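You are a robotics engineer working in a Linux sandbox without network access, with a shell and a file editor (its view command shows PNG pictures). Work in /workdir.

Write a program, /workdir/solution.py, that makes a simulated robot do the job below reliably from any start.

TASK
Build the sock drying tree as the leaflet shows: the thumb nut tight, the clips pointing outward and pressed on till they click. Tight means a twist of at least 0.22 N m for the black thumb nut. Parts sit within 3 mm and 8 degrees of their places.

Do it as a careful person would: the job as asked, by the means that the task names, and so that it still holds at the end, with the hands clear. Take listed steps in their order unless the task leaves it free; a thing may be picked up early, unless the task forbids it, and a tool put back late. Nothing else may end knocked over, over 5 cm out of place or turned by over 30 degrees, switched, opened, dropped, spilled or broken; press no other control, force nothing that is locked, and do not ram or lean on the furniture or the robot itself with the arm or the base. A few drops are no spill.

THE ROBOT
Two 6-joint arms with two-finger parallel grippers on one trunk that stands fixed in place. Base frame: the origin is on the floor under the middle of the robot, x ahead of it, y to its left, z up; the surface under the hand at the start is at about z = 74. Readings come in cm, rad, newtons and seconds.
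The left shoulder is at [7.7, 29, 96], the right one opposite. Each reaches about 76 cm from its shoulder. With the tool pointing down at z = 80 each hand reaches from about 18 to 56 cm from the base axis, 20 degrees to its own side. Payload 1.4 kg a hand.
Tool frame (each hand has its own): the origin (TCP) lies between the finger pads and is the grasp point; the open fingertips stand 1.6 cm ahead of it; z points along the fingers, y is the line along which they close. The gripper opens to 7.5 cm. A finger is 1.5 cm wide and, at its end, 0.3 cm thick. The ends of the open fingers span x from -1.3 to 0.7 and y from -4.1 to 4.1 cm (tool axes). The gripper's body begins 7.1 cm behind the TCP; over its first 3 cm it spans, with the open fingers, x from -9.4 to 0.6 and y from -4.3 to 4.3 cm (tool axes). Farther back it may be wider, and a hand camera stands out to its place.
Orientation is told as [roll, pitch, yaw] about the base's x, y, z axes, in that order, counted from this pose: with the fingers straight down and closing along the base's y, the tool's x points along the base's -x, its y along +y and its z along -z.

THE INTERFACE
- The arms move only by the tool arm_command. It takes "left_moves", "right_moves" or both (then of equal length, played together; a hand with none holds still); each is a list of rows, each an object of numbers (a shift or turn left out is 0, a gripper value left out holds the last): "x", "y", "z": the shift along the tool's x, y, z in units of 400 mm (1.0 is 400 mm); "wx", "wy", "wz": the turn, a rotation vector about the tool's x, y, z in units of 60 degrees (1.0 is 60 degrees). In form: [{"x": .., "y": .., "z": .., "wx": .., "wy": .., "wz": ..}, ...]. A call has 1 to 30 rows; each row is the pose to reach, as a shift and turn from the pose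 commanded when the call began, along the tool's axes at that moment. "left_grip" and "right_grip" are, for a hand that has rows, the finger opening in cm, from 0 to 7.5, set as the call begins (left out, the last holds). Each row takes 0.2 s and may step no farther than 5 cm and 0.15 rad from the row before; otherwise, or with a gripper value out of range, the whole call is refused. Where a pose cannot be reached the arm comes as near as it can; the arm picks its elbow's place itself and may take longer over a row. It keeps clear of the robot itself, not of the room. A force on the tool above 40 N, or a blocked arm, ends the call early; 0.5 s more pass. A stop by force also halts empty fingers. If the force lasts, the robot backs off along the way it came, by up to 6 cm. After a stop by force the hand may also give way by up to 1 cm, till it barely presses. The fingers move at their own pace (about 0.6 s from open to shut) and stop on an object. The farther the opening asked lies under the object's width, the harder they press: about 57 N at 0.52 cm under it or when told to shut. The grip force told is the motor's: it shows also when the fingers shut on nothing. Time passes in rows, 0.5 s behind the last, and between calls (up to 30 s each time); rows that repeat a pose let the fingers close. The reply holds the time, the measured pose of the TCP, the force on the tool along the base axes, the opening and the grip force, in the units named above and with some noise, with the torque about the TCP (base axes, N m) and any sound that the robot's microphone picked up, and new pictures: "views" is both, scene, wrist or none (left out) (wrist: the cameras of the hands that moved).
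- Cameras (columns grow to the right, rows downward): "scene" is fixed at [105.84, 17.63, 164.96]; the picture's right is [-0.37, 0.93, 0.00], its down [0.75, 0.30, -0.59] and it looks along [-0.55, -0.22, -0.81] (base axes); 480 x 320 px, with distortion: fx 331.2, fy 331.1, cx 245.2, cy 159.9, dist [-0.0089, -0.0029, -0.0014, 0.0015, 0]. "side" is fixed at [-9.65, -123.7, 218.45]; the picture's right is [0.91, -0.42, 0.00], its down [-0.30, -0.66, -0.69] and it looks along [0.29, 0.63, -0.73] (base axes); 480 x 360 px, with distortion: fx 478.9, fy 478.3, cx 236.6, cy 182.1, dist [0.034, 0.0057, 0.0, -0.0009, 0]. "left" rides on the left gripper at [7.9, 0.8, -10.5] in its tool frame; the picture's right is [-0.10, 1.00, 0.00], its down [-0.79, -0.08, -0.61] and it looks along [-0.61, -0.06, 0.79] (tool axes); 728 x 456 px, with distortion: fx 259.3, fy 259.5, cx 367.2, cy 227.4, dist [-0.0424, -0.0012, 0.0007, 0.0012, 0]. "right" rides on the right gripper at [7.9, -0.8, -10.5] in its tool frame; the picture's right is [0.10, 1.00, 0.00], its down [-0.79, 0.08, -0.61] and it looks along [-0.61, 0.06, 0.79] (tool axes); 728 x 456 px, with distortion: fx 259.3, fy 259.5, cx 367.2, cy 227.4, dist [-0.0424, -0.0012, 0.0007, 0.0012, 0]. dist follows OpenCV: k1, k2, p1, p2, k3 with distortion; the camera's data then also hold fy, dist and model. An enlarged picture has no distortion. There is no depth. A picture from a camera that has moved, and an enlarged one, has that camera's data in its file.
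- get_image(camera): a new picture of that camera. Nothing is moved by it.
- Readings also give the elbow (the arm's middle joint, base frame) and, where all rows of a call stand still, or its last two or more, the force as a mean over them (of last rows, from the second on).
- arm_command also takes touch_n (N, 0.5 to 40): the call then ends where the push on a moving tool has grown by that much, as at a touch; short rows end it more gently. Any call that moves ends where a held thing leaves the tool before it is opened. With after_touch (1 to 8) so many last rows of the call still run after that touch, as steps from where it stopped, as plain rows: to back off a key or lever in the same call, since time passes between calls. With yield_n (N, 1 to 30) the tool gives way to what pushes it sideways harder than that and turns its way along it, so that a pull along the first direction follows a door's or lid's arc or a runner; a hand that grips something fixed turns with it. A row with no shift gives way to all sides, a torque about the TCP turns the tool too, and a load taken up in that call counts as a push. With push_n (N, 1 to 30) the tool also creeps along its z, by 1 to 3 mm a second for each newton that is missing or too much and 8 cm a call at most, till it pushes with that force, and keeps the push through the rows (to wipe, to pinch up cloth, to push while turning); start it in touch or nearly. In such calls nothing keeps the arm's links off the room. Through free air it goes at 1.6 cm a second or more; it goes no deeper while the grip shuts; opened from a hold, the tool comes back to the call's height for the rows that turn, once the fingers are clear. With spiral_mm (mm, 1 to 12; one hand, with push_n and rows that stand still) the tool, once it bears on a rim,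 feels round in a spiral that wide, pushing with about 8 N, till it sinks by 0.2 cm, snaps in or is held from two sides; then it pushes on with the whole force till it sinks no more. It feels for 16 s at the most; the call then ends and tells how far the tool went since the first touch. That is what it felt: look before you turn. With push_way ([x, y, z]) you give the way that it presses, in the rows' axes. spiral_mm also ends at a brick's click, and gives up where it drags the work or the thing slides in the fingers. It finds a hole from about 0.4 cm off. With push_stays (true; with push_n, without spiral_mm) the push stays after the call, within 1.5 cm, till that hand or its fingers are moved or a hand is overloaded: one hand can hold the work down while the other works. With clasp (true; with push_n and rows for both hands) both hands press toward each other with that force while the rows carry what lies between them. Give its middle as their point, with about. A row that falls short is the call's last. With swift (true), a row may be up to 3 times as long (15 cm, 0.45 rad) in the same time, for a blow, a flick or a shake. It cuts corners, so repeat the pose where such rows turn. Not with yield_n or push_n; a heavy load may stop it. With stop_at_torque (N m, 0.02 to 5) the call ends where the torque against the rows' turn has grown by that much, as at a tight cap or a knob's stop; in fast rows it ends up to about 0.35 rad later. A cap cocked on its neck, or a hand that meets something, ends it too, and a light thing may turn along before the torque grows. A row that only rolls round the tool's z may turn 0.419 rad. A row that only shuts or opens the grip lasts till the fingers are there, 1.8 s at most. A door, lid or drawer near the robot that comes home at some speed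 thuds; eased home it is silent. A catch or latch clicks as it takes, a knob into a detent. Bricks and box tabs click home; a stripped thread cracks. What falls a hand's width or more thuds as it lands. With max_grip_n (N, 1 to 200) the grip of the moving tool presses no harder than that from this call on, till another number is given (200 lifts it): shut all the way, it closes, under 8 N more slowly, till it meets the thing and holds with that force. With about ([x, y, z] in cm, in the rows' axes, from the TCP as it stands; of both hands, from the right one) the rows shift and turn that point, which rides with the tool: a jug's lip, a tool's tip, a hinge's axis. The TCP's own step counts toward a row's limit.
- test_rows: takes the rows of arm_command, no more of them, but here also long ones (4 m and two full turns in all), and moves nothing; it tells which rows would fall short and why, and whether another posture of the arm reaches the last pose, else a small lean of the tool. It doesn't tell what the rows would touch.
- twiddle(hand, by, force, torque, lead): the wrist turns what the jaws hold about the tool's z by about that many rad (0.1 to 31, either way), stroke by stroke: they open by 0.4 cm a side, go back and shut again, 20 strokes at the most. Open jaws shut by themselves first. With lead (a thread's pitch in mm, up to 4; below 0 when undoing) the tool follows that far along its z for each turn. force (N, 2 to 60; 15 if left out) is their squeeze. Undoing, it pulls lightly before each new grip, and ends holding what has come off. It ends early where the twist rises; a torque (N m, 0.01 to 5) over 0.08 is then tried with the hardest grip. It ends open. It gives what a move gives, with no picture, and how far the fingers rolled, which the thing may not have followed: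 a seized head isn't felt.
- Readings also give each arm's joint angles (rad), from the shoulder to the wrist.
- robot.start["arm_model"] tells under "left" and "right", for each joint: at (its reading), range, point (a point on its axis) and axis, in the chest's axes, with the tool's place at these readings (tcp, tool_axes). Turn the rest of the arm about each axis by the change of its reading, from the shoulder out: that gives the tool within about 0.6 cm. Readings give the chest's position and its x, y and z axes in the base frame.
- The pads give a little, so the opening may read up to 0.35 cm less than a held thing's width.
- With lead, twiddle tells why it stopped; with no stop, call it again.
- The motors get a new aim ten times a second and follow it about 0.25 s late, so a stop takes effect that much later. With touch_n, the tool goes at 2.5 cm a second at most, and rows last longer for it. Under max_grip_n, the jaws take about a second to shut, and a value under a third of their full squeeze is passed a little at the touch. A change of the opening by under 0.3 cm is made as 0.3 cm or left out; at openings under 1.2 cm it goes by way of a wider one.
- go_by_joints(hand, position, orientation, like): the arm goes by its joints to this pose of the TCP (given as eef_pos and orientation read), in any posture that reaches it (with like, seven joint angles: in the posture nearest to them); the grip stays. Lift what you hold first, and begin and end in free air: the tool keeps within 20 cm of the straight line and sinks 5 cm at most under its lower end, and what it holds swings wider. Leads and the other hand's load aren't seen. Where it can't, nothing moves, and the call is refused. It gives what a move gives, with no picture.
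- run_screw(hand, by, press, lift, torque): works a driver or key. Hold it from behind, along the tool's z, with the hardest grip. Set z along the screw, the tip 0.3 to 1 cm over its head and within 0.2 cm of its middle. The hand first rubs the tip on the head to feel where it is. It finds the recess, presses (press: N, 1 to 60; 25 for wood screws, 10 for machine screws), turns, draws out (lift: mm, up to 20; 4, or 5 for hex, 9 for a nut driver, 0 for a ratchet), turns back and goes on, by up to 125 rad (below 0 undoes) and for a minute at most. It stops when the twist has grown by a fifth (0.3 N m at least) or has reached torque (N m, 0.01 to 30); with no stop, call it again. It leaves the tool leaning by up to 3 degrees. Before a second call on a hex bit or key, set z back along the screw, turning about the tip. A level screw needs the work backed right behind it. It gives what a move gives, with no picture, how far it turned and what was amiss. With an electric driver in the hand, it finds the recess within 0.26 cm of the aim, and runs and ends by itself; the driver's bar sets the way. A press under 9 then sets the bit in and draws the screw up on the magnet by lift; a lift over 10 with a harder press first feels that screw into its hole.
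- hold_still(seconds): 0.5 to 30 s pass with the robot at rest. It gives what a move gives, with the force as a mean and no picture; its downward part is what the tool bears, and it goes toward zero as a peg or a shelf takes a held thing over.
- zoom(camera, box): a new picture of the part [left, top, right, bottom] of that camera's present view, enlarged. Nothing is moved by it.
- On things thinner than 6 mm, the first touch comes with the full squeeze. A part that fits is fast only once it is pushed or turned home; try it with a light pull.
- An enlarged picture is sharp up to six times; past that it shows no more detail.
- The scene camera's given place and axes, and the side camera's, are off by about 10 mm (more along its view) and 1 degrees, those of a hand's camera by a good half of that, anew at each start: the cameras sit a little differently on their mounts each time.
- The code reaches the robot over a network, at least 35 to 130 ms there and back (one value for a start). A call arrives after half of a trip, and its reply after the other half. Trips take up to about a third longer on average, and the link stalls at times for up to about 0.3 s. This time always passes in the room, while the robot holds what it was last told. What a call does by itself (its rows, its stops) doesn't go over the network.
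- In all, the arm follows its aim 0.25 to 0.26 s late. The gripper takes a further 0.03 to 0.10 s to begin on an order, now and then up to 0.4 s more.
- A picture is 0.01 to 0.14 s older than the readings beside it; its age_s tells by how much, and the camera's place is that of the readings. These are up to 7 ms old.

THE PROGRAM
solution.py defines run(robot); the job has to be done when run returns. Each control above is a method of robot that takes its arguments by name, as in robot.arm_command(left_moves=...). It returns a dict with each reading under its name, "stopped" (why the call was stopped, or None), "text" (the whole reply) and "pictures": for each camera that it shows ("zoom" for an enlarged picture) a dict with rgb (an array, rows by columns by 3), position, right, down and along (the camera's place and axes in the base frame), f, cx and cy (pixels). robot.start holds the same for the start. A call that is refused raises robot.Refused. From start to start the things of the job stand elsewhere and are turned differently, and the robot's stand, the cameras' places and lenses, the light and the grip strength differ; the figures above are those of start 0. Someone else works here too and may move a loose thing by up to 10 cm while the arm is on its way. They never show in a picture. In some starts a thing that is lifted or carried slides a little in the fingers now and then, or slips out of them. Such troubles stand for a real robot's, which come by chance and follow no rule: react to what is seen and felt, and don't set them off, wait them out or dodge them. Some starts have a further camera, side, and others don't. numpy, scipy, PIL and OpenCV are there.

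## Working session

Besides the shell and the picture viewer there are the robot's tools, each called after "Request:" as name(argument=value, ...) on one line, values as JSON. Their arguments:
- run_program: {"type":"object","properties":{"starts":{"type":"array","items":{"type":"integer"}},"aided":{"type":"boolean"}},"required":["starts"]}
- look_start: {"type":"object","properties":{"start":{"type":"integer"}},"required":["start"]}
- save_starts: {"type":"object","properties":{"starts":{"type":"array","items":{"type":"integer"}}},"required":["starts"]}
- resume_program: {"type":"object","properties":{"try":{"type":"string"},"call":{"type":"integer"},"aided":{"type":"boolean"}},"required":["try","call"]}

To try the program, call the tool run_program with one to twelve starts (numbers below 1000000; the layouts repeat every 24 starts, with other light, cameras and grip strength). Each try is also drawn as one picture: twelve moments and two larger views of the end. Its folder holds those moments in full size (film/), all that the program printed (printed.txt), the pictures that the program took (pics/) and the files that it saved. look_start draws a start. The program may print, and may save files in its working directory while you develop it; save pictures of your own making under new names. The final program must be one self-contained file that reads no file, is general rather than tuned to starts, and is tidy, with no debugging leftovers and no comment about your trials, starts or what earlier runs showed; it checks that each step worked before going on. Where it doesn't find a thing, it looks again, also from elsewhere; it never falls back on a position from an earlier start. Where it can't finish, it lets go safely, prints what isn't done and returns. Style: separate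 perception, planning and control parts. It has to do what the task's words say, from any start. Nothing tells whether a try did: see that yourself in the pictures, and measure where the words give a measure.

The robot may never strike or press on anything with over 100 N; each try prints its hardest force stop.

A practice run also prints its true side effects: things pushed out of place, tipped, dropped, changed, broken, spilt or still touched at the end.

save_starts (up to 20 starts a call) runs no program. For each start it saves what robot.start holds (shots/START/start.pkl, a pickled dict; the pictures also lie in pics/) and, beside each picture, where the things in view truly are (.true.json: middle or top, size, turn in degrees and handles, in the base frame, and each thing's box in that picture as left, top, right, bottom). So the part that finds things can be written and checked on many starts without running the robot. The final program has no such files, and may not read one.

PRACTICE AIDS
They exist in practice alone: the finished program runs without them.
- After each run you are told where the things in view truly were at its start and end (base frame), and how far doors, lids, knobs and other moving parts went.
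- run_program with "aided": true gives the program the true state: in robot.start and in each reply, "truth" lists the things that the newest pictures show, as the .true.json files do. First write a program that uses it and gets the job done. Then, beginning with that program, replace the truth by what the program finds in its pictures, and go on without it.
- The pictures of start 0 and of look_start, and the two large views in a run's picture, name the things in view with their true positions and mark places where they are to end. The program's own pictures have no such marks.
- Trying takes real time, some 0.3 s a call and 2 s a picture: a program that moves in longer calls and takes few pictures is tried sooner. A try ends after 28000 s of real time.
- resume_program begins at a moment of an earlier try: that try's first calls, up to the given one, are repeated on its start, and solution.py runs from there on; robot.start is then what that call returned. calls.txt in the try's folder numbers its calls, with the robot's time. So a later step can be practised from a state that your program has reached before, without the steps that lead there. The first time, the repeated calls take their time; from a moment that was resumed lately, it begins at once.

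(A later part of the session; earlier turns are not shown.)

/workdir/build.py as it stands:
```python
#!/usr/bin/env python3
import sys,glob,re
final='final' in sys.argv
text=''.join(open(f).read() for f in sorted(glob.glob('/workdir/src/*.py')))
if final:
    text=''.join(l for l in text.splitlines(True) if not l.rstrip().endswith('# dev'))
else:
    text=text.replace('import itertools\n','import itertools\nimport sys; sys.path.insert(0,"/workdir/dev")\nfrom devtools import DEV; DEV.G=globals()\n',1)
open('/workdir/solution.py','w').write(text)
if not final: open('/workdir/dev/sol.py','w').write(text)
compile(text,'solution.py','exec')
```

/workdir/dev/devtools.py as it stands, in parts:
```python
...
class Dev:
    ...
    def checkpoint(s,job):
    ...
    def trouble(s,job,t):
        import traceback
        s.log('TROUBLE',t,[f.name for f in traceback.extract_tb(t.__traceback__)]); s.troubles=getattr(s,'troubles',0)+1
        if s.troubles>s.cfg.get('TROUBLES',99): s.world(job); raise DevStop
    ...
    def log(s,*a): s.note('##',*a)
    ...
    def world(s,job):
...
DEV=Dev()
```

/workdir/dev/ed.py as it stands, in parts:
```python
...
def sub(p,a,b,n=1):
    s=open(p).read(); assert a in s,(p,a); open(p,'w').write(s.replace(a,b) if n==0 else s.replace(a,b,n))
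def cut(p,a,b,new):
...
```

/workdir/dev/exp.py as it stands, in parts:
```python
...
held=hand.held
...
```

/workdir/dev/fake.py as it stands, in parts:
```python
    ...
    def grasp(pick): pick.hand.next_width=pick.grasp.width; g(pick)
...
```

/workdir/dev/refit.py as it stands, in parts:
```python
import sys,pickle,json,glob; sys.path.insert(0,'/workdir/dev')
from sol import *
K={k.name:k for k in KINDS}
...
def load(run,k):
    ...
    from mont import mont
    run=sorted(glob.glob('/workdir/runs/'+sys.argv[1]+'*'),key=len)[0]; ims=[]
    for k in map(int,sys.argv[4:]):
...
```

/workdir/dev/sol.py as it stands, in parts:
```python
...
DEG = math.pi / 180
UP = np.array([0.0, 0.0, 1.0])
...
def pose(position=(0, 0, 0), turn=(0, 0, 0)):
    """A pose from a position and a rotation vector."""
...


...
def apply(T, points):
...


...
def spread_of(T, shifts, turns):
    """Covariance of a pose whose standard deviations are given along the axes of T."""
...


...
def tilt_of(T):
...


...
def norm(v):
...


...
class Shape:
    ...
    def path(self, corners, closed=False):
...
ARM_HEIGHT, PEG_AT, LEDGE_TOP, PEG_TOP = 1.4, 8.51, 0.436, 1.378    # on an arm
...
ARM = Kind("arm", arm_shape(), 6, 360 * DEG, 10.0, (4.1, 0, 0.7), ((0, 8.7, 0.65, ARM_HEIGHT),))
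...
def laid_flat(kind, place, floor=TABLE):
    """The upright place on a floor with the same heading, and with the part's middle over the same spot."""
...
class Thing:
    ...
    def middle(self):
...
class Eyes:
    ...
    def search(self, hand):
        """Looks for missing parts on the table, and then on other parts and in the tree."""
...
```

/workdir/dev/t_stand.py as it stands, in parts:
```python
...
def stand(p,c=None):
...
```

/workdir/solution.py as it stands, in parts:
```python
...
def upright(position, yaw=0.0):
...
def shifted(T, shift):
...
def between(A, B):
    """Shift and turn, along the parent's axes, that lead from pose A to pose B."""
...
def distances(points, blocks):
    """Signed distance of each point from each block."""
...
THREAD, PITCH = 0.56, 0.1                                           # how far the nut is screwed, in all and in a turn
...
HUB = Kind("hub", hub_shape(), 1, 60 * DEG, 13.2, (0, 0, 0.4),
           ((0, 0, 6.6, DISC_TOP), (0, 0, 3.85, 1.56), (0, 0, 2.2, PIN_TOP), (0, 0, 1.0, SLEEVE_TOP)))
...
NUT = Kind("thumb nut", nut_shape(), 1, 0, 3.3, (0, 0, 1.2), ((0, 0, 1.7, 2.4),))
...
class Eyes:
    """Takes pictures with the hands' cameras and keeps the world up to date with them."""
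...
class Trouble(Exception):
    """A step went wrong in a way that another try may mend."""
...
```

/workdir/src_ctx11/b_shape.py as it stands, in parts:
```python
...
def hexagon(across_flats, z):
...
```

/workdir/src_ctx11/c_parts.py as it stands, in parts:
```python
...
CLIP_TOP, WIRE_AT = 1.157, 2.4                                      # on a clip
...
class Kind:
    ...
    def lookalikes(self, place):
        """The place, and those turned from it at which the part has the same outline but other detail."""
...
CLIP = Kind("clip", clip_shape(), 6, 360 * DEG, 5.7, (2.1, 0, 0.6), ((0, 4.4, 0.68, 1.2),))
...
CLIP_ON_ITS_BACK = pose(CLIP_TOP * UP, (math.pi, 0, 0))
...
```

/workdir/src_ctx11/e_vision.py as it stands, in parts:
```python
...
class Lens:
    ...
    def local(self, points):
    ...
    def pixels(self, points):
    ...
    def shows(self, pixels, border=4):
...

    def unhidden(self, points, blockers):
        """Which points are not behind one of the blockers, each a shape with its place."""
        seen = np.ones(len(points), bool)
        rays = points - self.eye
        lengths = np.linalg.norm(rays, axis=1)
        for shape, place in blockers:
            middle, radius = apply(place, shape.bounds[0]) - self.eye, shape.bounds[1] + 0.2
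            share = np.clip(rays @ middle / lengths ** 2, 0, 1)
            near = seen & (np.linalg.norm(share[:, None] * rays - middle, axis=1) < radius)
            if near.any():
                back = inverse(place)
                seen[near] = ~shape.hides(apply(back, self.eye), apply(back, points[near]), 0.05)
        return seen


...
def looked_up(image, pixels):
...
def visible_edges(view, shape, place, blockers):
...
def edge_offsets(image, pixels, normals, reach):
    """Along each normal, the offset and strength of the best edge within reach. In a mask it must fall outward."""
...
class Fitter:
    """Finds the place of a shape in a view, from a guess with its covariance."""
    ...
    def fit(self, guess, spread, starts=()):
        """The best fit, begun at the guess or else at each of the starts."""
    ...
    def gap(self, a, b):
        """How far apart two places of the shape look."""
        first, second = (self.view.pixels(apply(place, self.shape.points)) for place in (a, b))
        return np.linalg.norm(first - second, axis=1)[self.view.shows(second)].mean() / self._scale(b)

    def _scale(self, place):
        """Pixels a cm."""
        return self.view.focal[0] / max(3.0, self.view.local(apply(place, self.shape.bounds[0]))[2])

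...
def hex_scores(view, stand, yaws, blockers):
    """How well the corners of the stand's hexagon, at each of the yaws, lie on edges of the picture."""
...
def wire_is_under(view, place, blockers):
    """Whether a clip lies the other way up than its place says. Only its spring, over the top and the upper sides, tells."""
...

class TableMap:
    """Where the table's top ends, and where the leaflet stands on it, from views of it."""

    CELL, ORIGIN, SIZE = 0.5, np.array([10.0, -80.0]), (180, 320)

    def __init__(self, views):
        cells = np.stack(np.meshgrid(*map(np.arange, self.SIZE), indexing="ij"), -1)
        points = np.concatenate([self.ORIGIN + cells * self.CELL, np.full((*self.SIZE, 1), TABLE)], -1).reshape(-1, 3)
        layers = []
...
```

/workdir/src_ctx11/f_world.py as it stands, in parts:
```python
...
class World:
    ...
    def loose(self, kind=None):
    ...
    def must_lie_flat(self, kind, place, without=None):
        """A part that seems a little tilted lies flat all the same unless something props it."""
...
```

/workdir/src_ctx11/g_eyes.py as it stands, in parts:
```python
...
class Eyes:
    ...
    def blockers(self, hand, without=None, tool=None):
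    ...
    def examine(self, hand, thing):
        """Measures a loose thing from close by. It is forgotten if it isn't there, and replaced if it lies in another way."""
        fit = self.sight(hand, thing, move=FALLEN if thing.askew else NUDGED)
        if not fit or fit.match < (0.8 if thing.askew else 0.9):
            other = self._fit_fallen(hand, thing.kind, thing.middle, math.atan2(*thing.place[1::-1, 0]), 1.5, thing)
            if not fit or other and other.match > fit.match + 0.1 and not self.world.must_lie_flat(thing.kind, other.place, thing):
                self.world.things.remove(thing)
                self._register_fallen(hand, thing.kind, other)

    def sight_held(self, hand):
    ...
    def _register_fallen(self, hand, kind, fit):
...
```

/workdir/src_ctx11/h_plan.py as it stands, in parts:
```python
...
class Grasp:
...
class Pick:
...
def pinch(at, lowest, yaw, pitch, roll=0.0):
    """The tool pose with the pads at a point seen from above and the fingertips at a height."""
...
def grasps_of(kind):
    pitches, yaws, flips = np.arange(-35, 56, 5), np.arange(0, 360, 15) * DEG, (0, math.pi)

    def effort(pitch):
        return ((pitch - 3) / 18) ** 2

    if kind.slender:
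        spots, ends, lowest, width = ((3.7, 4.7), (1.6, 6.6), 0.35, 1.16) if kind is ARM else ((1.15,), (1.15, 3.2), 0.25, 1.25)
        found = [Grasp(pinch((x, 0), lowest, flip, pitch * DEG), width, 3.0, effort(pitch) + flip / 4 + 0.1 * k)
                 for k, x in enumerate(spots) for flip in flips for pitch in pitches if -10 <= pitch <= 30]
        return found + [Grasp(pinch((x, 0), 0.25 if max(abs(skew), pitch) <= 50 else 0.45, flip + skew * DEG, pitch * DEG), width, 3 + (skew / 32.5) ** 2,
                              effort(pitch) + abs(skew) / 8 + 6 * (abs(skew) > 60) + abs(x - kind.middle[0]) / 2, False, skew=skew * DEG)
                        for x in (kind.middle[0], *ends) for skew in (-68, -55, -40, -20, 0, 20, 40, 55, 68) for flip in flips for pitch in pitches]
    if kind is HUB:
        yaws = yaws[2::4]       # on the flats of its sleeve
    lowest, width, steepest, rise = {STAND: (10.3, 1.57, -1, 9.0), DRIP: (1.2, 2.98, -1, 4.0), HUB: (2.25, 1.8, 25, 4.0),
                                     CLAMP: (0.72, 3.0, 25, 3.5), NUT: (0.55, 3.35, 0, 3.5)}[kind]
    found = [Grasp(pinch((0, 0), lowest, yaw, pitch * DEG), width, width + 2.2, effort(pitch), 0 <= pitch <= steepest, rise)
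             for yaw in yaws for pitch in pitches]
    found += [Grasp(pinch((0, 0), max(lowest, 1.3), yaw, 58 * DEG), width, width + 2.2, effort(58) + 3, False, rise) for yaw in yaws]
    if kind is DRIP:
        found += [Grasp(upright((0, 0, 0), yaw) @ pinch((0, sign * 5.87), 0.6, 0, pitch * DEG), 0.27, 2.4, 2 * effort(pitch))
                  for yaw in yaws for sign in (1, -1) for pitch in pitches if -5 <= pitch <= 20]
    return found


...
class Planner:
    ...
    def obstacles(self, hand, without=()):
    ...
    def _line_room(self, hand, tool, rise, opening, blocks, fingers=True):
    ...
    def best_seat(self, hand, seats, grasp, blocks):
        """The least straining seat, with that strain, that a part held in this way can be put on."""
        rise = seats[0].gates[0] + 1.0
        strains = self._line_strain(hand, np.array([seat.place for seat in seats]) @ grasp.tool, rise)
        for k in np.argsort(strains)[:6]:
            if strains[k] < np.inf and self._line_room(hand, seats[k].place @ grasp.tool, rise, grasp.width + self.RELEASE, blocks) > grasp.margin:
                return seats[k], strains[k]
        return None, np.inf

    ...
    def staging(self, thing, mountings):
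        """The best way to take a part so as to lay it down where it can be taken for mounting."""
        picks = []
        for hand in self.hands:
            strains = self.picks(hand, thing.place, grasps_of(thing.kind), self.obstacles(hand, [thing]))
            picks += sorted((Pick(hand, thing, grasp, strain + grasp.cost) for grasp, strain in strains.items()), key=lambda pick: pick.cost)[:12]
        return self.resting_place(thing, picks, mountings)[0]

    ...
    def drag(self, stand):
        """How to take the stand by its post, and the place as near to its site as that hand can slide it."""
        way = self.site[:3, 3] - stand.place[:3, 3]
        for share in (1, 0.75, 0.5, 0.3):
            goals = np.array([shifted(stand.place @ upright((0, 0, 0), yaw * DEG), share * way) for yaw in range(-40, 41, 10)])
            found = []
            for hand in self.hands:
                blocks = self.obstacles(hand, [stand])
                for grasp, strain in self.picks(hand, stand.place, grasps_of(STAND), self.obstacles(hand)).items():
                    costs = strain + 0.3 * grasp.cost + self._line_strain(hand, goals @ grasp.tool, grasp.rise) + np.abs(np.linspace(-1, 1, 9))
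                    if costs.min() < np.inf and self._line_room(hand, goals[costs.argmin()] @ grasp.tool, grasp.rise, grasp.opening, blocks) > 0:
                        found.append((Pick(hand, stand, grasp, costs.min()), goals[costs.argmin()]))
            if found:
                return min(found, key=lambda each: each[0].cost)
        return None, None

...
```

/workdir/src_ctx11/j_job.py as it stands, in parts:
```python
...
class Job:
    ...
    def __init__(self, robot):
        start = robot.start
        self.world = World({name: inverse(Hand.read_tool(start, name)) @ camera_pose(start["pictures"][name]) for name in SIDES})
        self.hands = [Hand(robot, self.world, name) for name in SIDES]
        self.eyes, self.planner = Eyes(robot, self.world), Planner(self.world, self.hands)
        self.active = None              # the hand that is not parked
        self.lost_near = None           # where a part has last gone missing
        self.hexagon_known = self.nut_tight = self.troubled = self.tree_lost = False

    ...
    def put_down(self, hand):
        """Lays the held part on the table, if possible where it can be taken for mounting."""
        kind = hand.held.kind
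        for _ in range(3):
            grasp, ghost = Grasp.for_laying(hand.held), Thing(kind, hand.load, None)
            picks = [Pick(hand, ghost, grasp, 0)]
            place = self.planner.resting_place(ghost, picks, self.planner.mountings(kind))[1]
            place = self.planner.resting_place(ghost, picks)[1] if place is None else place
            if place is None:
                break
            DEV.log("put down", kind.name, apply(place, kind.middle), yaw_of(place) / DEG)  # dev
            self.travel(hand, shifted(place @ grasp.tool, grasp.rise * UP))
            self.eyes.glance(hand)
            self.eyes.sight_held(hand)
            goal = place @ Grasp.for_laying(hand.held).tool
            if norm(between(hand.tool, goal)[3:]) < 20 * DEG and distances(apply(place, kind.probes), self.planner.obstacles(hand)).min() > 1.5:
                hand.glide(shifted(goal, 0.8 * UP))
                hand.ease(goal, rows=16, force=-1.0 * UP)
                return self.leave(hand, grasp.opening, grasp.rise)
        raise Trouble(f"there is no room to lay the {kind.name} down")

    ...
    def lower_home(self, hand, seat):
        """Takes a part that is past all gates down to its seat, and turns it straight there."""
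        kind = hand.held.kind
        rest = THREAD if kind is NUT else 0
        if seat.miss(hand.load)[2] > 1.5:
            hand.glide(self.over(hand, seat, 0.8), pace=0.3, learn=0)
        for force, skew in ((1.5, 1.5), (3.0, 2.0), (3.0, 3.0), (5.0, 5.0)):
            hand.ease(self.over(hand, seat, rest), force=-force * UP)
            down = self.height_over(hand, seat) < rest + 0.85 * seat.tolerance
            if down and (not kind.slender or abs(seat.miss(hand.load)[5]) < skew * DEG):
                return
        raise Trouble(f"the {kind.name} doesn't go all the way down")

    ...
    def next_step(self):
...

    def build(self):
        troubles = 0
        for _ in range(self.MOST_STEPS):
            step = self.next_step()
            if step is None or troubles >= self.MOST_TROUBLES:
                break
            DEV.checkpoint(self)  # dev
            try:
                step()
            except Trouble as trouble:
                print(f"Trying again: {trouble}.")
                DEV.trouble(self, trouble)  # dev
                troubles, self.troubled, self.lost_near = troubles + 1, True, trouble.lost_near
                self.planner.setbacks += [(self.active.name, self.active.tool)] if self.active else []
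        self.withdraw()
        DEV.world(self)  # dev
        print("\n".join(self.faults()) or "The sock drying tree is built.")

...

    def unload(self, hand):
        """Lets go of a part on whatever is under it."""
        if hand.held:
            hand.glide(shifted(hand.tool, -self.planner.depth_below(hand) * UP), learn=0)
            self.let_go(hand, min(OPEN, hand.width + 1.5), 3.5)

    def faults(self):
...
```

View /workdir/v.png

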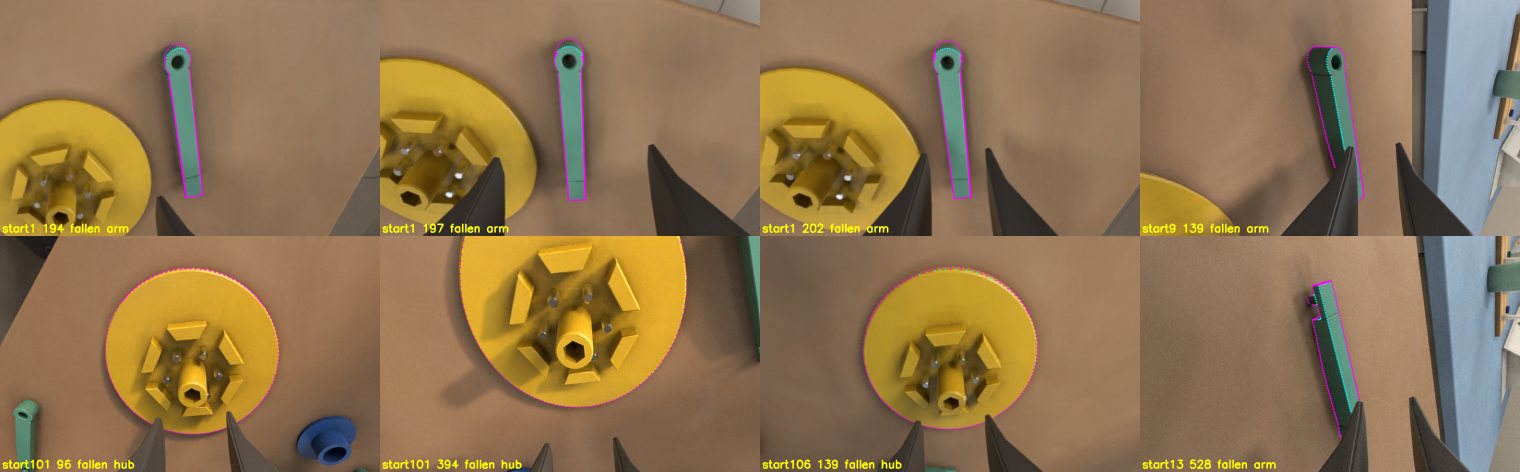

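```bash
cd /workdir && grep -n "def wire_is_under" -A14 src/e_vision.py; cat > /tmp/peg.py <<'E'
import sys,re; sys.path.insert(0,'/workdir/dev')
from refit import *
def peg(view,place,blockers):
    e=visible_edges(view,ARM.shape,place,blockers)
    use=(np.hypot(e.points[:,0]-PEG_AT,e.points[:,1])<0.3)
    scale=view.focal[0]/view.local(apply(place,(PEG_AT,0,1)))[2]
    if use.sum()<1: return 0,scale,0,0
    o,w=edge_offsets(view.rgb,e.pixels[use],e.normals[use],max(2.5,0.1*scale))
    return use.sum(),scale,(w>0).mean(),w.mean()
down=[('032_start105',237),('029_start13',189),('029_start13',199),('031_start1',194),('031_start1',197),('031_start1',202),('031_start9',139)]
false=[('032_start106',210),('034_start100',235),('034_start104',180),('034_start111',216),('034_start123',240),('034_start129',192)]
for r,k in down+false:
    d=load('/workdir/runs/'+r,k); kind=ARM
    F=Fitter(d['view'],d['shape'],d['blockers']); p=d['place']; sp=d['spread']
    up=laid_flat(kind,p,apply(p,kind.middle)[2]-kind.middle[2]); b=F.fit(up,sp)
    print(r,k,(r,k) in down,'%.2f'%b.match,np.round(peg(d['view'],b.place,d['blockers']),2))
d=load('/workdir/runs/032_start105',236); print(np.round(peg(d['view'],d['place'],d['blockers']),2))
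R=[]
for f in sorted(glob.glob('/workdir/runs/03[24]*/dbg/log.txt')):
    for l in open(f):
        m=re.search(r'fit (\d+) arm (moved )?OK seen \S+ out (\S+) det (\S+).*at \[(.*?)\].*tilt (\S+)',l)
        if m and float(m[5].split()[2])<76 and float(m[6])<10 and min(float(m[3]),float(m[4]))>.8 and int(l.split()[0])>90:
            d=load(f[:-12],int(m[1])); R.append((f[14:26],int(m[1]),*peg(d['view'],d['place'],d['blockers'])))
pickle.dump(R,open('/tmp/peg.pkl','wb'))
A=np.array([r[2:] for r in R]); print(len(A),np.percentile(A,[0,1,5,25,50,95],axis=0).round(2))
for r in sorted(R,key=lambda r:r[4])[:14]: print(r[:2],np.round(r[2:],2))
E
python3 /tmp/peg.py
```

```text
321:def wire_is_under(view, place, blockers):
322-    """Whether a clip lies the other way up than its place says. Only its spring, over the top and the upper sides, tells."""
323-    spots = [((WIRE_AT, y, CLIP_TOP), UP) for y in (-0.45, -0.3, 0.3, 0.45)]
324-    spots += [((WIRE_AT, 0.67 * sign, z), (0, sign, 0)) for sign in (1, -1) for z in (0.98, 1.05)]
325-    votes = []
326-    for (spot, normal), (frame, under) in itertools.product(spots, ((place, False), (place @ CLIP_ON_ITS_BACK, True))):
327-        points = apply(frame, spot + np.linspace(-0.35, 0.35, 29)[:, None] * (1, 0, 0))
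328-        pixels, sight = view.pixels(points), view.eye - points[0]
329-        plain = (frame[:3, :3] @ normal) @ sight > 0.45 * norm(sight) and norm(pixels[0] - pixels[-1]) > 20
330-        if plain and view.shows(pixels).all() and view.unhidden(points, blockers).all():
331-            saturation = looked_up(view.hsv[..., 1], pixels)
332-            votes.append((saturation.min() < 0.75 * np.median(saturation)) == under)
333-    return len(votes) >= 4 and np.mean(votes) > 0.8
334-
335-
032_start105 237 True 0.89 [24.   27.23  0.08  0.08]
029_start13 189 True 0.95 [10.   30.31  0.    0.  ]
029_start13 199 True 0.63 [24.   35.4   0.38  0.16]
031_start1 194 True 0.88 [24.   26.62  0.    0.  ]
031_start1 197 True 0.90 [24.   28.94  0.17  0.15]
031_start1 202 True 0.88 [24.   28.47  0.08  0.07]
031_start9 139 True 0.88 [ 4.   27.32  0.    0.  ]
032_start106 210 False 0.88 [24.   41.31  0.92  0.73]
034_start100 235 False 0.88 [10.   34.62  1.    0.98]
034_start104 180 False 0.92 [24.   40.5   0.92  0.86]
034_start111 216 False 0.94 [24.   26.89  0.71  0.71]
034_start123 240 False 0.93 [24.   28.03  1.    1.  ]
034_start129 192 False 0.90 [24.   41.58  0.62  0.56]
[24.   31.26  0.    0.  ]
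277 [[ 0.   25.33  0.    0.  ]
 [10.   26.26  0.81  0.56]
 [10.   26.98  0.92  0.76]
 [24.   29.95  1.    0.92]
 [24.   30.96  1.    0.98]
 [24.   51.96  1.    1.  ]]
('032_start105', 236) [24.   31.26  0.    0.  ]
('032_start105', 257) [ 0.   27.68  0.    0.  ]
('034_start118', 220) [19.   48.92  0.74  0.57]
('032_start101', 107) [24.   31.63  0.83  0.77]
('032_start103', 187) [24.   30.09  0.83  0.73]
('032_start105', 224) [24.   31.89  0.83  0.67]
('034_start114', 151) [24.   30.2   0.83  0.75]
('034_start129', 124) [24.   28.04  0.83  0.5 ]
('032_start101', 509) [22.   31.16  0.86  0.78]
('032_start107', 90) [24.   27.16  0.88  0.8 ]
('032_start101', 85) [24.   37.44  0.92  0.88]
('032_start107', 85) [24.   30.55  0.92  0.82]
('032_start107', 190) [24.   30.94  0.92  0.88]
('034_start109', 156) [24.   30.04  0.92  0.8 ]
```

```bash
cd /workdir && cat dev/ed.py && grep -n "CLIP_ON_ITS_BACK\|wire_is_under" src/*.py dev/*.py | grep -v dev/sol.py | cut -c1-120; head -3 src/b_shape.py src/f_world.py src/g_eyes.py; tail -3 src/a_geom.py | cat -A | tail -3; sed -n 56,96p src/g_eyes.py; grep -n "def hex_scores" -A6 src/g_eyes.py
```

```text
import os; os.chdir('/workdir')
def sub(p,a,b,n=1):
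    s=open(p).read(); assert a in s,(p,a); open(p,'w').write(s.replace(a,b) if n==0 else s.replace(a,b,n))
def cut(p,a,b,new):
    s=open(p).read(); i=s.index(a); j=s.index(b,i+1) if b else len(s); open(p,'w').write(s[:i]+new+s[j:])
src/c_parts.py:177:CLIP_ON_ITS_BACK = pose(CLIP_TOP * UP, (math.pi, 0, 0))
src/e_vision.py:321:def wire_is_under(view, place, blockers):
src/e_vision.py:326:    for (spot, normal), (frame, under) in itertools.product(spots, ((place, False), (place @ CLIP_ON
src/g_eyes.py:89:        if thing in world.loose(CLIP) and fit.exact and wire_is_under(view, fit.place, fitter.blockers)
src/g_eyes.py:91:            thing.place = thing.place @ CLIP_ON_ITS_BACK
src/g_eyes.py:188:            place = place @ CLIP_ON_ITS_BACK
==> src/b_shape.py <==
class Shape:
    """The edges that a camera sees of a thing, and the solids that hide what is behind them."""


==> src/f_world.py <==
def lies_flat(place):
    return tilt_of(place) < 5 * DEG and place[2, 3] < TABLE + 0.9


==> src/g_eyes.py <==
NUDGED = ((0.7, 0.7, 0), np.array([0, 0, 8]) * DEG)     # moves that a thing may have made, along and about the base's axes
SHOVED = ((4, 4, 0), np.array([0, 0, 20]) * DEG)
FALLEN = ((2, 2, 1.2), np.array([12, 12, 15]) * DEG)
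    return math.hypot(a[0] - b[0], a[1] - b[1])$
$
$
        starts = [hand.tool @ pose(shift) for shift in np.vstack([np.zeros(3), np.eye(3), -np.eye(3)]) * 0.6]
        fit = Fitter(view, shape, []).fit(hand.tool, spread, starts)
        DEV.fit("fingers", view, shape, hand.tool, spread, [], starts, fit)  # dev
        if fit.exact:
            self.world.learn(hand.name, hand.q, fit)
        return fit.exact

    def sight(self, hand, thing, starts=(), move=None, mover=None):
        """Measures a thing where it is believed to be; failing that, allows for a move of it, or of what carries it.

        Returns the fit if it is good.
        """
        world, shape = self.world, thing.kind.shape
        spread = world.spread(hand.name, hand.q, thing)
        slack = min(1.5, 0.5 + 2 * math.sqrt(spread[:2, :2].trace())) + (move[0][0] if move else 0)
        view = self.closeup(hand, apply(thing.place, thing.kind.probes), slack)
        if view is None:
            return None
        fitter = Fitter(view, shape, self.blockers(hand, thing))
        fit = fitter.fit(thing.place, spread, starts)
        DEV.fit(thing.kind.name, view, shape, thing.place, spread, fitter.blockers, starts, fit)  # dev
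        if move and not fit.exact:
            unmoved = world.covariance.copy()
            world.doubt(mover or thing, *move)
            wider = fitter.fit(thing.place, world.spread(hand.name, hand.q, thing), thing.kind.lookalikes(thing.place))
            DEV.fit(thing.kind.name + " moved", view, shape, thing.place, world.spread(hand.name, hand.q, thing), fitter.blockers, thing.kind.lookalikes(thing.place), wider)  # dev
            if wider.good and wider.merit > fit.merit + 0.1:
                fit = wider
            else:
                world.covariance = unmoved
        if not fit.good:
            return None
        world.learn(hand.name, hand.q, fit, thing)
        if thing in world.loose(CLIP) and fit.exact and wire_is_under(view, fit.place, fitter.blockers):
            DEV.log("wire is under")  # dev
            thing.place = thing.place @ CLIP_ON_ITS_BACK
        return fit

    def examine(self, hand, thing):
        """Measures a loose thing from close by. It is forgotten if it isn't there, and replaced if it lies in another way."""
        fit = self.sight(hand, thing, move=FALLEN if thing.askew else NUDGED)
131:    def hex_scores(self, hand, stand, yaws):
132-        view = self.closeup(hand, apply(stand.place, np.linspace(POST_TOP, HEX_TOP, 9)[:, None] * UP), 0.8)
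133-        scores = hex_scores(view, stand.place, yaws, self.blockers(hand, stand)) if view else np.zeros(len(yaws))
134-        DEV.hexagon(view, stand, yaws, scores, self.blockers(hand, stand))  # dev
135-        return scores
136-
137-    def covered(self, hand, view, things):
```

```bash
cd /workdir && cat > /tmp/e1.py <<'E'
import sys; sys.path.insert(0,'/workdir/dev')
from ed import *
BAR='# '+'='*86+'\n'
def head(p,t):
    s=open(p).read(); open(p,'w').write(BAR+'# '+t+'\n'+BAR+'\n'+s)
head('src/b_shape.py','Shapes for seeing things, and blocks for keeping clear of them')
head('src/f_world.py',"Perception: the estimate of where the things and the hands truly are")
head('src/g_eyes.py',"Perception: looking with the hands' cameras")
sub('src/c_parts.py','CLIP_ON_ITS_BACK = pose(CLIP_TOP * UP, (math.pi, 0, 0))','TURNED_OVER = {kind: pose(top * UP, (math.pi, 0, 0)) for kind, top in ((ARM, 1.357), (CLIP, CLIP_TOP))}')
cut('src/e_vision.py','def wire_is_under','class TableMap','''def clip_is_turned_over(fitter, place):
    """Whether a clip lies the other way up than its place says. Only its spring, over the top and the upper sides, tells."""
    spots = [((WIRE_AT, y, CLIP_TOP), UP) for y in (-0.45, -0.3, 0.3, 0.45)]
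    spots += [((WIRE_AT, 0.67 * sign, z), (0, sign, 0)) for sign in (1, -1) for z in (0.98, 1.05)]
    view, votes = fitter.view, []
    for (spot, normal), (frame, under) in itertools.product(spots, ((place, False), (place @ TURNED_OVER[CLIP], True))):
        points = apply(frame, spot + np.linspace(-0.35, 0.35, 29)[:, None] * (1, 0, 0))
        pixels, sight = view.pixels(points), view.eye - points[0]
        plain = (frame[:3, :3] @ normal) @ sight > 0.45 * norm(sight) and norm(pixels[0] - pixels[-1]) > 20
        if plain and view.shows(pixels).all() and view.unhidden(points, fitter.blockers).all():
            saturation = looked_up(view.hsv[..., 1], pixels)
            votes.append((saturation.min() < 0.75 * np.median(saturation)) == under)
    return len(votes) >= 4 and np.mean(votes) > 0.8


def arm_is_turned_over(fitter, place):
    """Whether an arm lies the other way up than its place says. Seen from an end, only the edges of its peg tell."""
    on_its_back = tilt_of(place) > 135 * DEG
    if on_its_back:
        righted = fitter.fit(place @ TURNED_OVER[ARM], spread_of(place, [1] * 3, [12 * DEG] * 3))
        place = righted.place if righted.exact else place
    edges = visible_edges(fitter.view, ARM.shape, place, fitter.blockers)
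    peg = np.hypot(edges.points[:, 0] - PEG_AT, edges.points[:, 1]) < 0.3
    if tilt_of(place) > 45 * DEG or peg.sum() < 8 or fitter.scale(place) < 20:
        return False
    shown = (edge_offsets(fitter.view.rgb, edges.pixels[peg], edges.normals[peg], max(2.5, 0.1 * fitter.scale(place)))[1] > 0).mean()
    return shown > 0.5 if on_its_back else shown < 0.3


def is_turned_over(kind, fitter, fit):
    tests = {CLIP: clip_is_turned_over, ARM: arm_is_turned_over}
    return fit.exact and kind in tests and tests[kind](fitter, fit.place)


''')
sub('src/e_vision.py','self._scale(','self.scale(',0); sub('src/e_vision.py','def _scale(','def scale(')
sub('src/g_eyes.py','''        if thing in world.loose(CLIP) and fit.exact and wire_is_under(view, fit.place, fitter.blockers):
            DEV.log("wire is under")  # dev
            thing.place = thing.place @ CLIP_ON_ITS_BACK
''','''        if not thing.mounted and is_turned_over(thing.kind, fitter, fit):
            DEV.log("turned over", thing.kind.name)  # dev
            thing.place = thing.place @ TURNED_OVER[thing.kind]
''')
sub('src/g_eyes.py','''            place = place @ CLIP_ON_ITS_BACK
        fit = fitter.fit(place, spread, kind.lookalikes(place))
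''','''            place = place @ TURNED_OVER[CLIP]
        fit = fitter.fit(place, spread, kind.lookalikes(place))
        if is_turned_over(kind, fitter, fit):
            DEV.log("turned over when fallen", kind.name)  # dev
            fit = fitter.fit(fit.place @ TURNED_OVER[kind], spread)
''')
sub('src/g_eyes.py','''and not self.world.must_lie_flat(thing.kind, other.place, thing):
                self.world.things.remove(thing)
                self._register_fallen(hand, thing.kind, other)
''','''and self._lies_otherwise(thing, other.place):
                self.world.things.remove(thing)
                self._register_fallen(hand, thing.kind, other)

    def _lies_otherwise(self, thing, place):
        end_for_end = thing.kind.slender and place[:3, 0] @ thing.place[:3, 0] < 0
        return end_for_end or thing.askew or not self.world.must_lie_flat(thing.kind, place, thing)
''')
sub('src/g_eyes.py','''        scores = hex_scores(view, stand.place, yaws, self.blockers(hand, stand)) if view else np.zeros(len(yaws))
        DEV.hexagon(view, stand, yaws, scores, self.blockers(hand, stand))  # dev
        return scores
''','''        return hex_scores(view, stand.place, yaws, self.blockers(hand, stand)) if view else np.zeros(len(yaws))
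''')
E
python3 /tmp/e1.py && ./build.py && cat > /tmp/peg2.py <<'E'
import sys,re; sys.path.insert(0,'/workdir/dev')
from refit import *
down=[('032_start105',237),('029_start13',189),('029_start13',199),('029_start13',528),('031_start1',194),('031_start1',197),('031_start1',202),('031_start9',139)]
false=[('032_start105',236),('032_start106',210),('034_start100',235),('034_start104',180),('034_start111',216),('034_start123',240),('034_start129',192)]
for r,k in down+false:
    d=load('/workdir/runs/'+r,k); print(r,k,'want',(r,k) in false,'got',arm_is_turned_over(Fitter(d['view'],d['shape'],d['blockers']),d['place']))
n=0
for f in sorted(glob.glob('/workdir/runs/03[24]*/dbg/log.txt')):
    for l in open(f):
        m=re.search(r'fit (\d+) (new |fallen )?(arm|clip) (moved )?OK seen \S+ out (\S+) det (\S+).*at \[(.*?)\].*tilt (\S+)',l)
        if m and float(m[7].split()[2])<77 and min(float(m[5]),float(m[6]))>.8 and (m[3]=='arm' or m[2]=='fallen '):
            d=load(f[:-12],int(m[1])); n+=1
            if (arm_is_turned_over if m[3]=='arm' else clip_is_turned_over)(Fitter(d['view'],d['shape'],d['blockers']),d['place']): print(f[14:26],l[:70],m[8])
print(n)
E
python3 /tmp/peg2.py
```

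```text
032_start105 237 want False got False
029_start13 189 want False got False
029_start13 199 want False got False
029_start13 528 want False got False
031_start1 194 want False got False
031_start1 197 want False got False
031_start1 202 want False got False
031_start9 139 want False got False
032_start105 236 want True got True
032_start106 210 want True got True
034_start100 235 want True got True
034_start104 180 want True got True
034_start111 216 want True got True
034_start123 240 want True got True
034_start129 192 want True got True
032_start105  491 fit 236 arm OK seen 32.5 out 0.92 det 0.84 col 0.96 at [33.43 18. 0.1
032_start105  991 fit 367 fallen clip OK seen 26.3 out 0.97 det 0.98 col 0.98 at [  179.7
032_start105  995 fit 369 fallen clip OK seen 23.8 out 0.98 det 0.94 col 0.99 at [  179.8
032_start105 1097 fit 407 fallen clip OK seen 18.8 out 0.99 det 0.99 col 0.98 at [  176.9
032_start105 1104 fit 410 fallen clip OK seen 18.8 out 0.98 det 0.98 col 0.98 at [  177.4
032_start106  406 fit 210 fallen arm OK seen 36.4 out 0.89 det 0.90 col 0.99 at [ 5 170.0
032_start98/  971 fit 366 fallen clip OK seen 23.8 out 0.99 det 0.96 col 0.99 at [2 179.5
034_start100  495 fit 235 fallen arm OK seen 35.4 out 0.92 det 0.92 col 1.00 at [26 175.8
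034_start104  337 fit 180 fallen arm OK seen 36.2 out 0.92 det 0.92 col 1.00 at [34 177.5
034_start111  431 fit 216 fallen arm OK seen 36.2 out 0.97 det 0.93 col 0.98 at [40 174.3
034_start123  441 fit 240 fallen arm OK seen 31.8 out 0.84 det 0.84 col 1.00 at [59 172.6
034_start129  376 fit 192 fallen arm OK seen 36.8 out 0.93 det 0.93 col 0.99 at [60 177.1
034_start129  379 fit 193 arm OK seen 36.6 out 0.86 det 0.87 col 0.98 at [60.82 35. 178.6
034_start129  381 fit 194 arm OK seen 36.0 out 0.85 det 0.82 col 0.90 at [60.93 35. 178.4
034_start129  384 fit 196 arm OK seen 36.6 out 0.93 det 0.92 col 0.99 at [60.75 35. 178.4
784
```

```bash
cd /workdir && cat > /tmp/e2.py <<'E'
import sys; sys.path.insert(0,'/workdir/dev')
from ed import *
J='src/j_job.py'; P='src/h_plan.py'
sub(J,'''        """Takes a part that is past all gates down to its seat, and turns it straight there."""
        kind = hand.held.kind
        rest = THREAD if kind is NUT else 0
''','''        """Takes a part that is past all gates down to its seat, and turns it straight there. A clip is pressed the last bit."""
        kind = hand.held.kind
        rest, slack = THREAD if kind is NUT else 0, 0.38 if kind is CLIP else 0.85 * seat.tolerance
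''')
sub(J,'< rest + 0.85 * seat.tolerance','< rest + slack')
sub(J,'''        self.eyes, self.planner = Eyes(robot, self.world), Planner(self.world, self.hands)
''','''        self.robot, self.eyes, self.planner = robot, Eyes(robot, self.world), Planner(self.world, self.hands)
''')
cut(J,'    def build(self):','    def unload(','''    def attempt(self, step):
        """Runs a step, and returns the trouble that it ran into. A picture may also be refused, or defeat a fit's arithmetic."""
        try:
            step()
        except Trouble as trouble:
            return trouble
        except (self.robot.Refused, ValueError, LookupError, cv2.error) as error:
            DEV.log("ERROR", __import__("traceback").format_exc())  # dev
            return Trouble(f"a step failed with {error!r}")
        return None

    def build(self):
        troubles = 0
        for _ in range(self.MOST_STEPS):
            step = self.next_step()
            if step is None or troubles >= self.MOST_TROUBLES:
                break
            DEV.checkpoint(self)  # dev
            if trouble := self.attempt(step):
                print(f"Trying again: {trouble}.")
                DEV.trouble(self, trouble)  # dev
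                troubles, self.troubled, self.lost_near = troubles + 1, True, trouble.lost_near
                self.planner.setbacks += [(self.active.name, self.active.tool)] if self.active else []
        self.withdraw()
        DEV.world(self)  # dev
        print("\\n".join(self.faults()) or "The sock drying tree is built.")

    def withdraw(self):
        """Leaves both hands empty and clear, as far as that can be done."""
        for hand in sorted(self.hands, key=lambda each: each is not self.active):
            for action in (self.unload, self.park):
                if trouble := self.attempt(partial(action, hand)):
                    print(f"While withdrawing: {trouble}.")

''')
sub(J,'''            if norm(between(hand.tool, goal)[3:]) < 20 * DEG and distances(apply(place, kind.probes), self.planner.obstacles(hand)).min() > 1.5:
''','''            room = distances(apply(place, kind.probes), self.planner.obstacles(hand)).min()
            if norm(between(hand.tool, goal)[3:]) < 20 * DEG and room > 1.5:
''')
cut(P,'        return found + [Grasp(pinch((x, 0), 0.25 if','    if kind is HUB:','''        for x, skew, flip, pitch in itertools.product((kind.middle[0], *ends), (-68, -55, -40, -20, 0, 20, 40, 55, 68), flips, pitches):
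            tool = pinch((x, 0), 0.25 if max(abs(skew), pitch) <= 50 else 0.45, flip + skew * DEG, pitch * DEG)
            cost = effort(pitch) + abs(skew) / 8 + 6 * (abs(skew) > 60) + abs(x - kind.middle[0]) / 2
            found.append(Grasp(tool, width, 3 + (skew / 32.5) ** 2, cost, False, skew=skew * DEG))
        return found
''')
sub(P,'''        rise = seats[0].gates[0] + 1.0
''','''        rise, opening = seats[0].gates[0] + 1.0, grasp.width + self.RELEASE
''')
sub(P,'seats[k].place @ grasp.tool, rise, grasp.width + self.RELEASE, blocks)','seats[k].place @ grasp.tool, rise, opening, blocks)')
sub(P,'''            picks += sorted((Pick(hand, thing, grasp, strain + grasp.cost) for grasp, strain in strains.items()), key=lambda pick: pick.cost)[:12]
''','''            found = [Pick(hand, thing, grasp, strain + grasp.cost) for grasp, strain in strains.items()]
            picks += sorted(found, key=lambda pick: pick.cost)[:12]
''')
sub(P,'''            goals = np.array([shifted(stand.place @ upright((0, 0, 0), yaw * DEG), share * way) for yaw in range(-40, 41, 10)])
''','''            goals = np.array([shifted(stand.place @ upright((0, 0, 0), yaw * DEG), share * way) for yaw in yaws])
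''')
sub(P,'''        way = self.site[:3, 3] - stand.place[:3, 3]
''','''        way, yaws = self.site[:3, 3] - stand.place[:3, 3], np.arange(-40, 41, 10)
''')
sub(P,'''grasp.rise) + np.abs(np.linspace(-1, 1, 9))
                    if costs.min() < np.inf and self._line_room(hand, goals[costs.argmin()] @ grasp.tool, grasp.rise, grasp.opening, blocks) > 0:
                        found.append((Pick(hand, stand, grasp, costs.min()), goals[costs.argmin()]))
''','''grasp.rise) + np.abs(yaws) / 40
                    goal = goals[costs.argmin()]
                    if costs.min() < np.inf and self._line_room(hand, goal @ grasp.tool, grasp.rise, grasp.opening, blocks) > 0:
                        found.append((Pick(hand, stand, grasp, costs.min()), goal))
''')
E
python3 /tmp/e2.py && ./build.py final && awk 'length>140' solution.py | wc -l; grep -n -i -E "DEV|debug|trial|start [0-9]|layout|open\(|pickle|imwrite" solution.py | head; python3 -m pyflakes solution.py 2>&1 | head; ./build.py && (time (seq 0 23 | xargs -P2 -n12 python3 dev/fake.py 2>&1 | cut -c1-110 | tail -26))
```

```text
0
89:    """Covariance of a pose whose standard deviations are given along the axes of T."""
python3.13: No module named pyflakes
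0 [array([36., -4.])] mounted 17 picks 23 staged ['arm', 'arm', 'clip', 'arm', 'arm', 'clip'] maxcost 7.2 cpu 
12 [array([36., -4.])] mounted 17 picks 23 staged ['arm', 'arm', 'clip', 'clip', 'arm', 'arm'] maxcost 5.3 cpu
1 [array([36., -3.])] mounted 17 picks 20 staged ['clip', 'arm', 'arm'] maxcost 14.4 cpu 15 []
13 [array([36., -5.])] mounted 17 picks 24 staged ['clip', 'clip', 'arm', 'drip', 'arm', 'thum', 'clip'] maxco
2 [array([36., -3.])] mounted 17 picks 22 staged ['arm', 'arm', 'clip', 'clip', 'clip'] maxcost 3.0 cpu 21 []
14 [array([36., -3.])] mounted 17 picks 24 staged ['clip', 'clip', 'arm', 'arm', 'drip', 'arm', 'clip'] maxcos
3 [array([36., -3.])] mounted 17 picks 22 staged ['clip', 'clip', 'arm', 'clip', 'arm'] maxcost 10.0 cpu 22 []
15 [array([36., -3.])] mounted 17 picks 23 staged ['arm', 'clip', 'clip', 'arm', 'clip', 'clip'] maxcost 12.6 
4 [array([36., -3.])] mounted 17 picks 24 staged ['clip', 'clip', 'arm', 'clip', 'arm', 'arm', 'clip'] maxcost
16 [array([36., -3.])] mounted 17 picks 22 staged ['clip', 'arm', 'clip', 'clam', 'clip'] maxcost 10.5 cpu 18 
5 [array([36., -3.])] mounted 17 picks 24 staged ['hub', 'arm', 'arm', 'arm', 'thum', 'clip', 'clip'] maxcost 
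17 [array([36., -3.])] mounted 17 picks 24 staged ['arm', 'arm', 'clip', 'arm', 'thum', 'clip', 'clip'] maxcos
6 [array([36., -3.])] mounted 17 picks 24 staged ['clip', 'thum', 'clip', 'clip', 'clip', 'arm', 'thum'] maxco
18 [array([ 36., -10.])] mounted 17 picks 23 staged ['clip', 'arm', 'clip', 'arm', 'clip', 'clip'] maxcost 8.2
7 [array([36., -3.])] mounted 17 picks 24 staged ['arm', 'clip', 'clip', 'clip', 'arm', 'arm', 'clip'] maxcost
19 [array([36., -3.])] mounted 17 picks 24 staged ['arm', 'arm', 'arm', 'arm', 'drip', 'clam', 'clip'] maxcost
8 [array([36., -4.])] mounted 17 picks 23 staged ['arm', 'arm', 'clip', 'arm', 'thum', 'clip'] maxcost 5.4 cpu
20 [array([36., -3.])] mounted 17 picks 22 staged ['clip', 'arm', 'arm', 'thum', 'clip'] maxcost 13.6 cpu 16 [
9 [array([36., -3.])] mounted 17 picks 22 staged ['arm', 'arm', 'arm', 'arm', 'clip'] maxcost 6.2 cpu 21 []
21 [array([36., -4.])] mounted 17 picks 25 staged ['clip', 'clip', 'clip', 'clip', 'arm', 'clam', 'clip', 'cli
10 [array([36., -4.])] mounted 17 picks 23 staged ['clam', 'arm', 'arm', 'arm', 'arm', 'clip'] maxcost 9.2 cpu
22 [array([36., -3.])] mounted 17 picks 24 staged ['arm', 'clip', 'clip', 'clip', 'arm', 'arm', 'thum'] maxcos
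11 [array([36., -3.])] mounted 17 picks 22 staged ['arm', 'clip', 'clip', 'arm', 'clip'] maxcost 8.7 cpu 21 []
23 [array([36., -3.])] mounted 17 picks 23 staged ['arm', 'clip', 'arm', 'clip', 'arm', 'clip'] maxcost 7.8 cp
real	4m23.646s
user	8m22.755s
sys	0m9.172s
```

```bash
cd /workdir && ./build.py final && cp solution.py final_v1.py && grep -c DEV solution.py; python3 -c "import solution; print('ok')"
```

```text
0
ok
```

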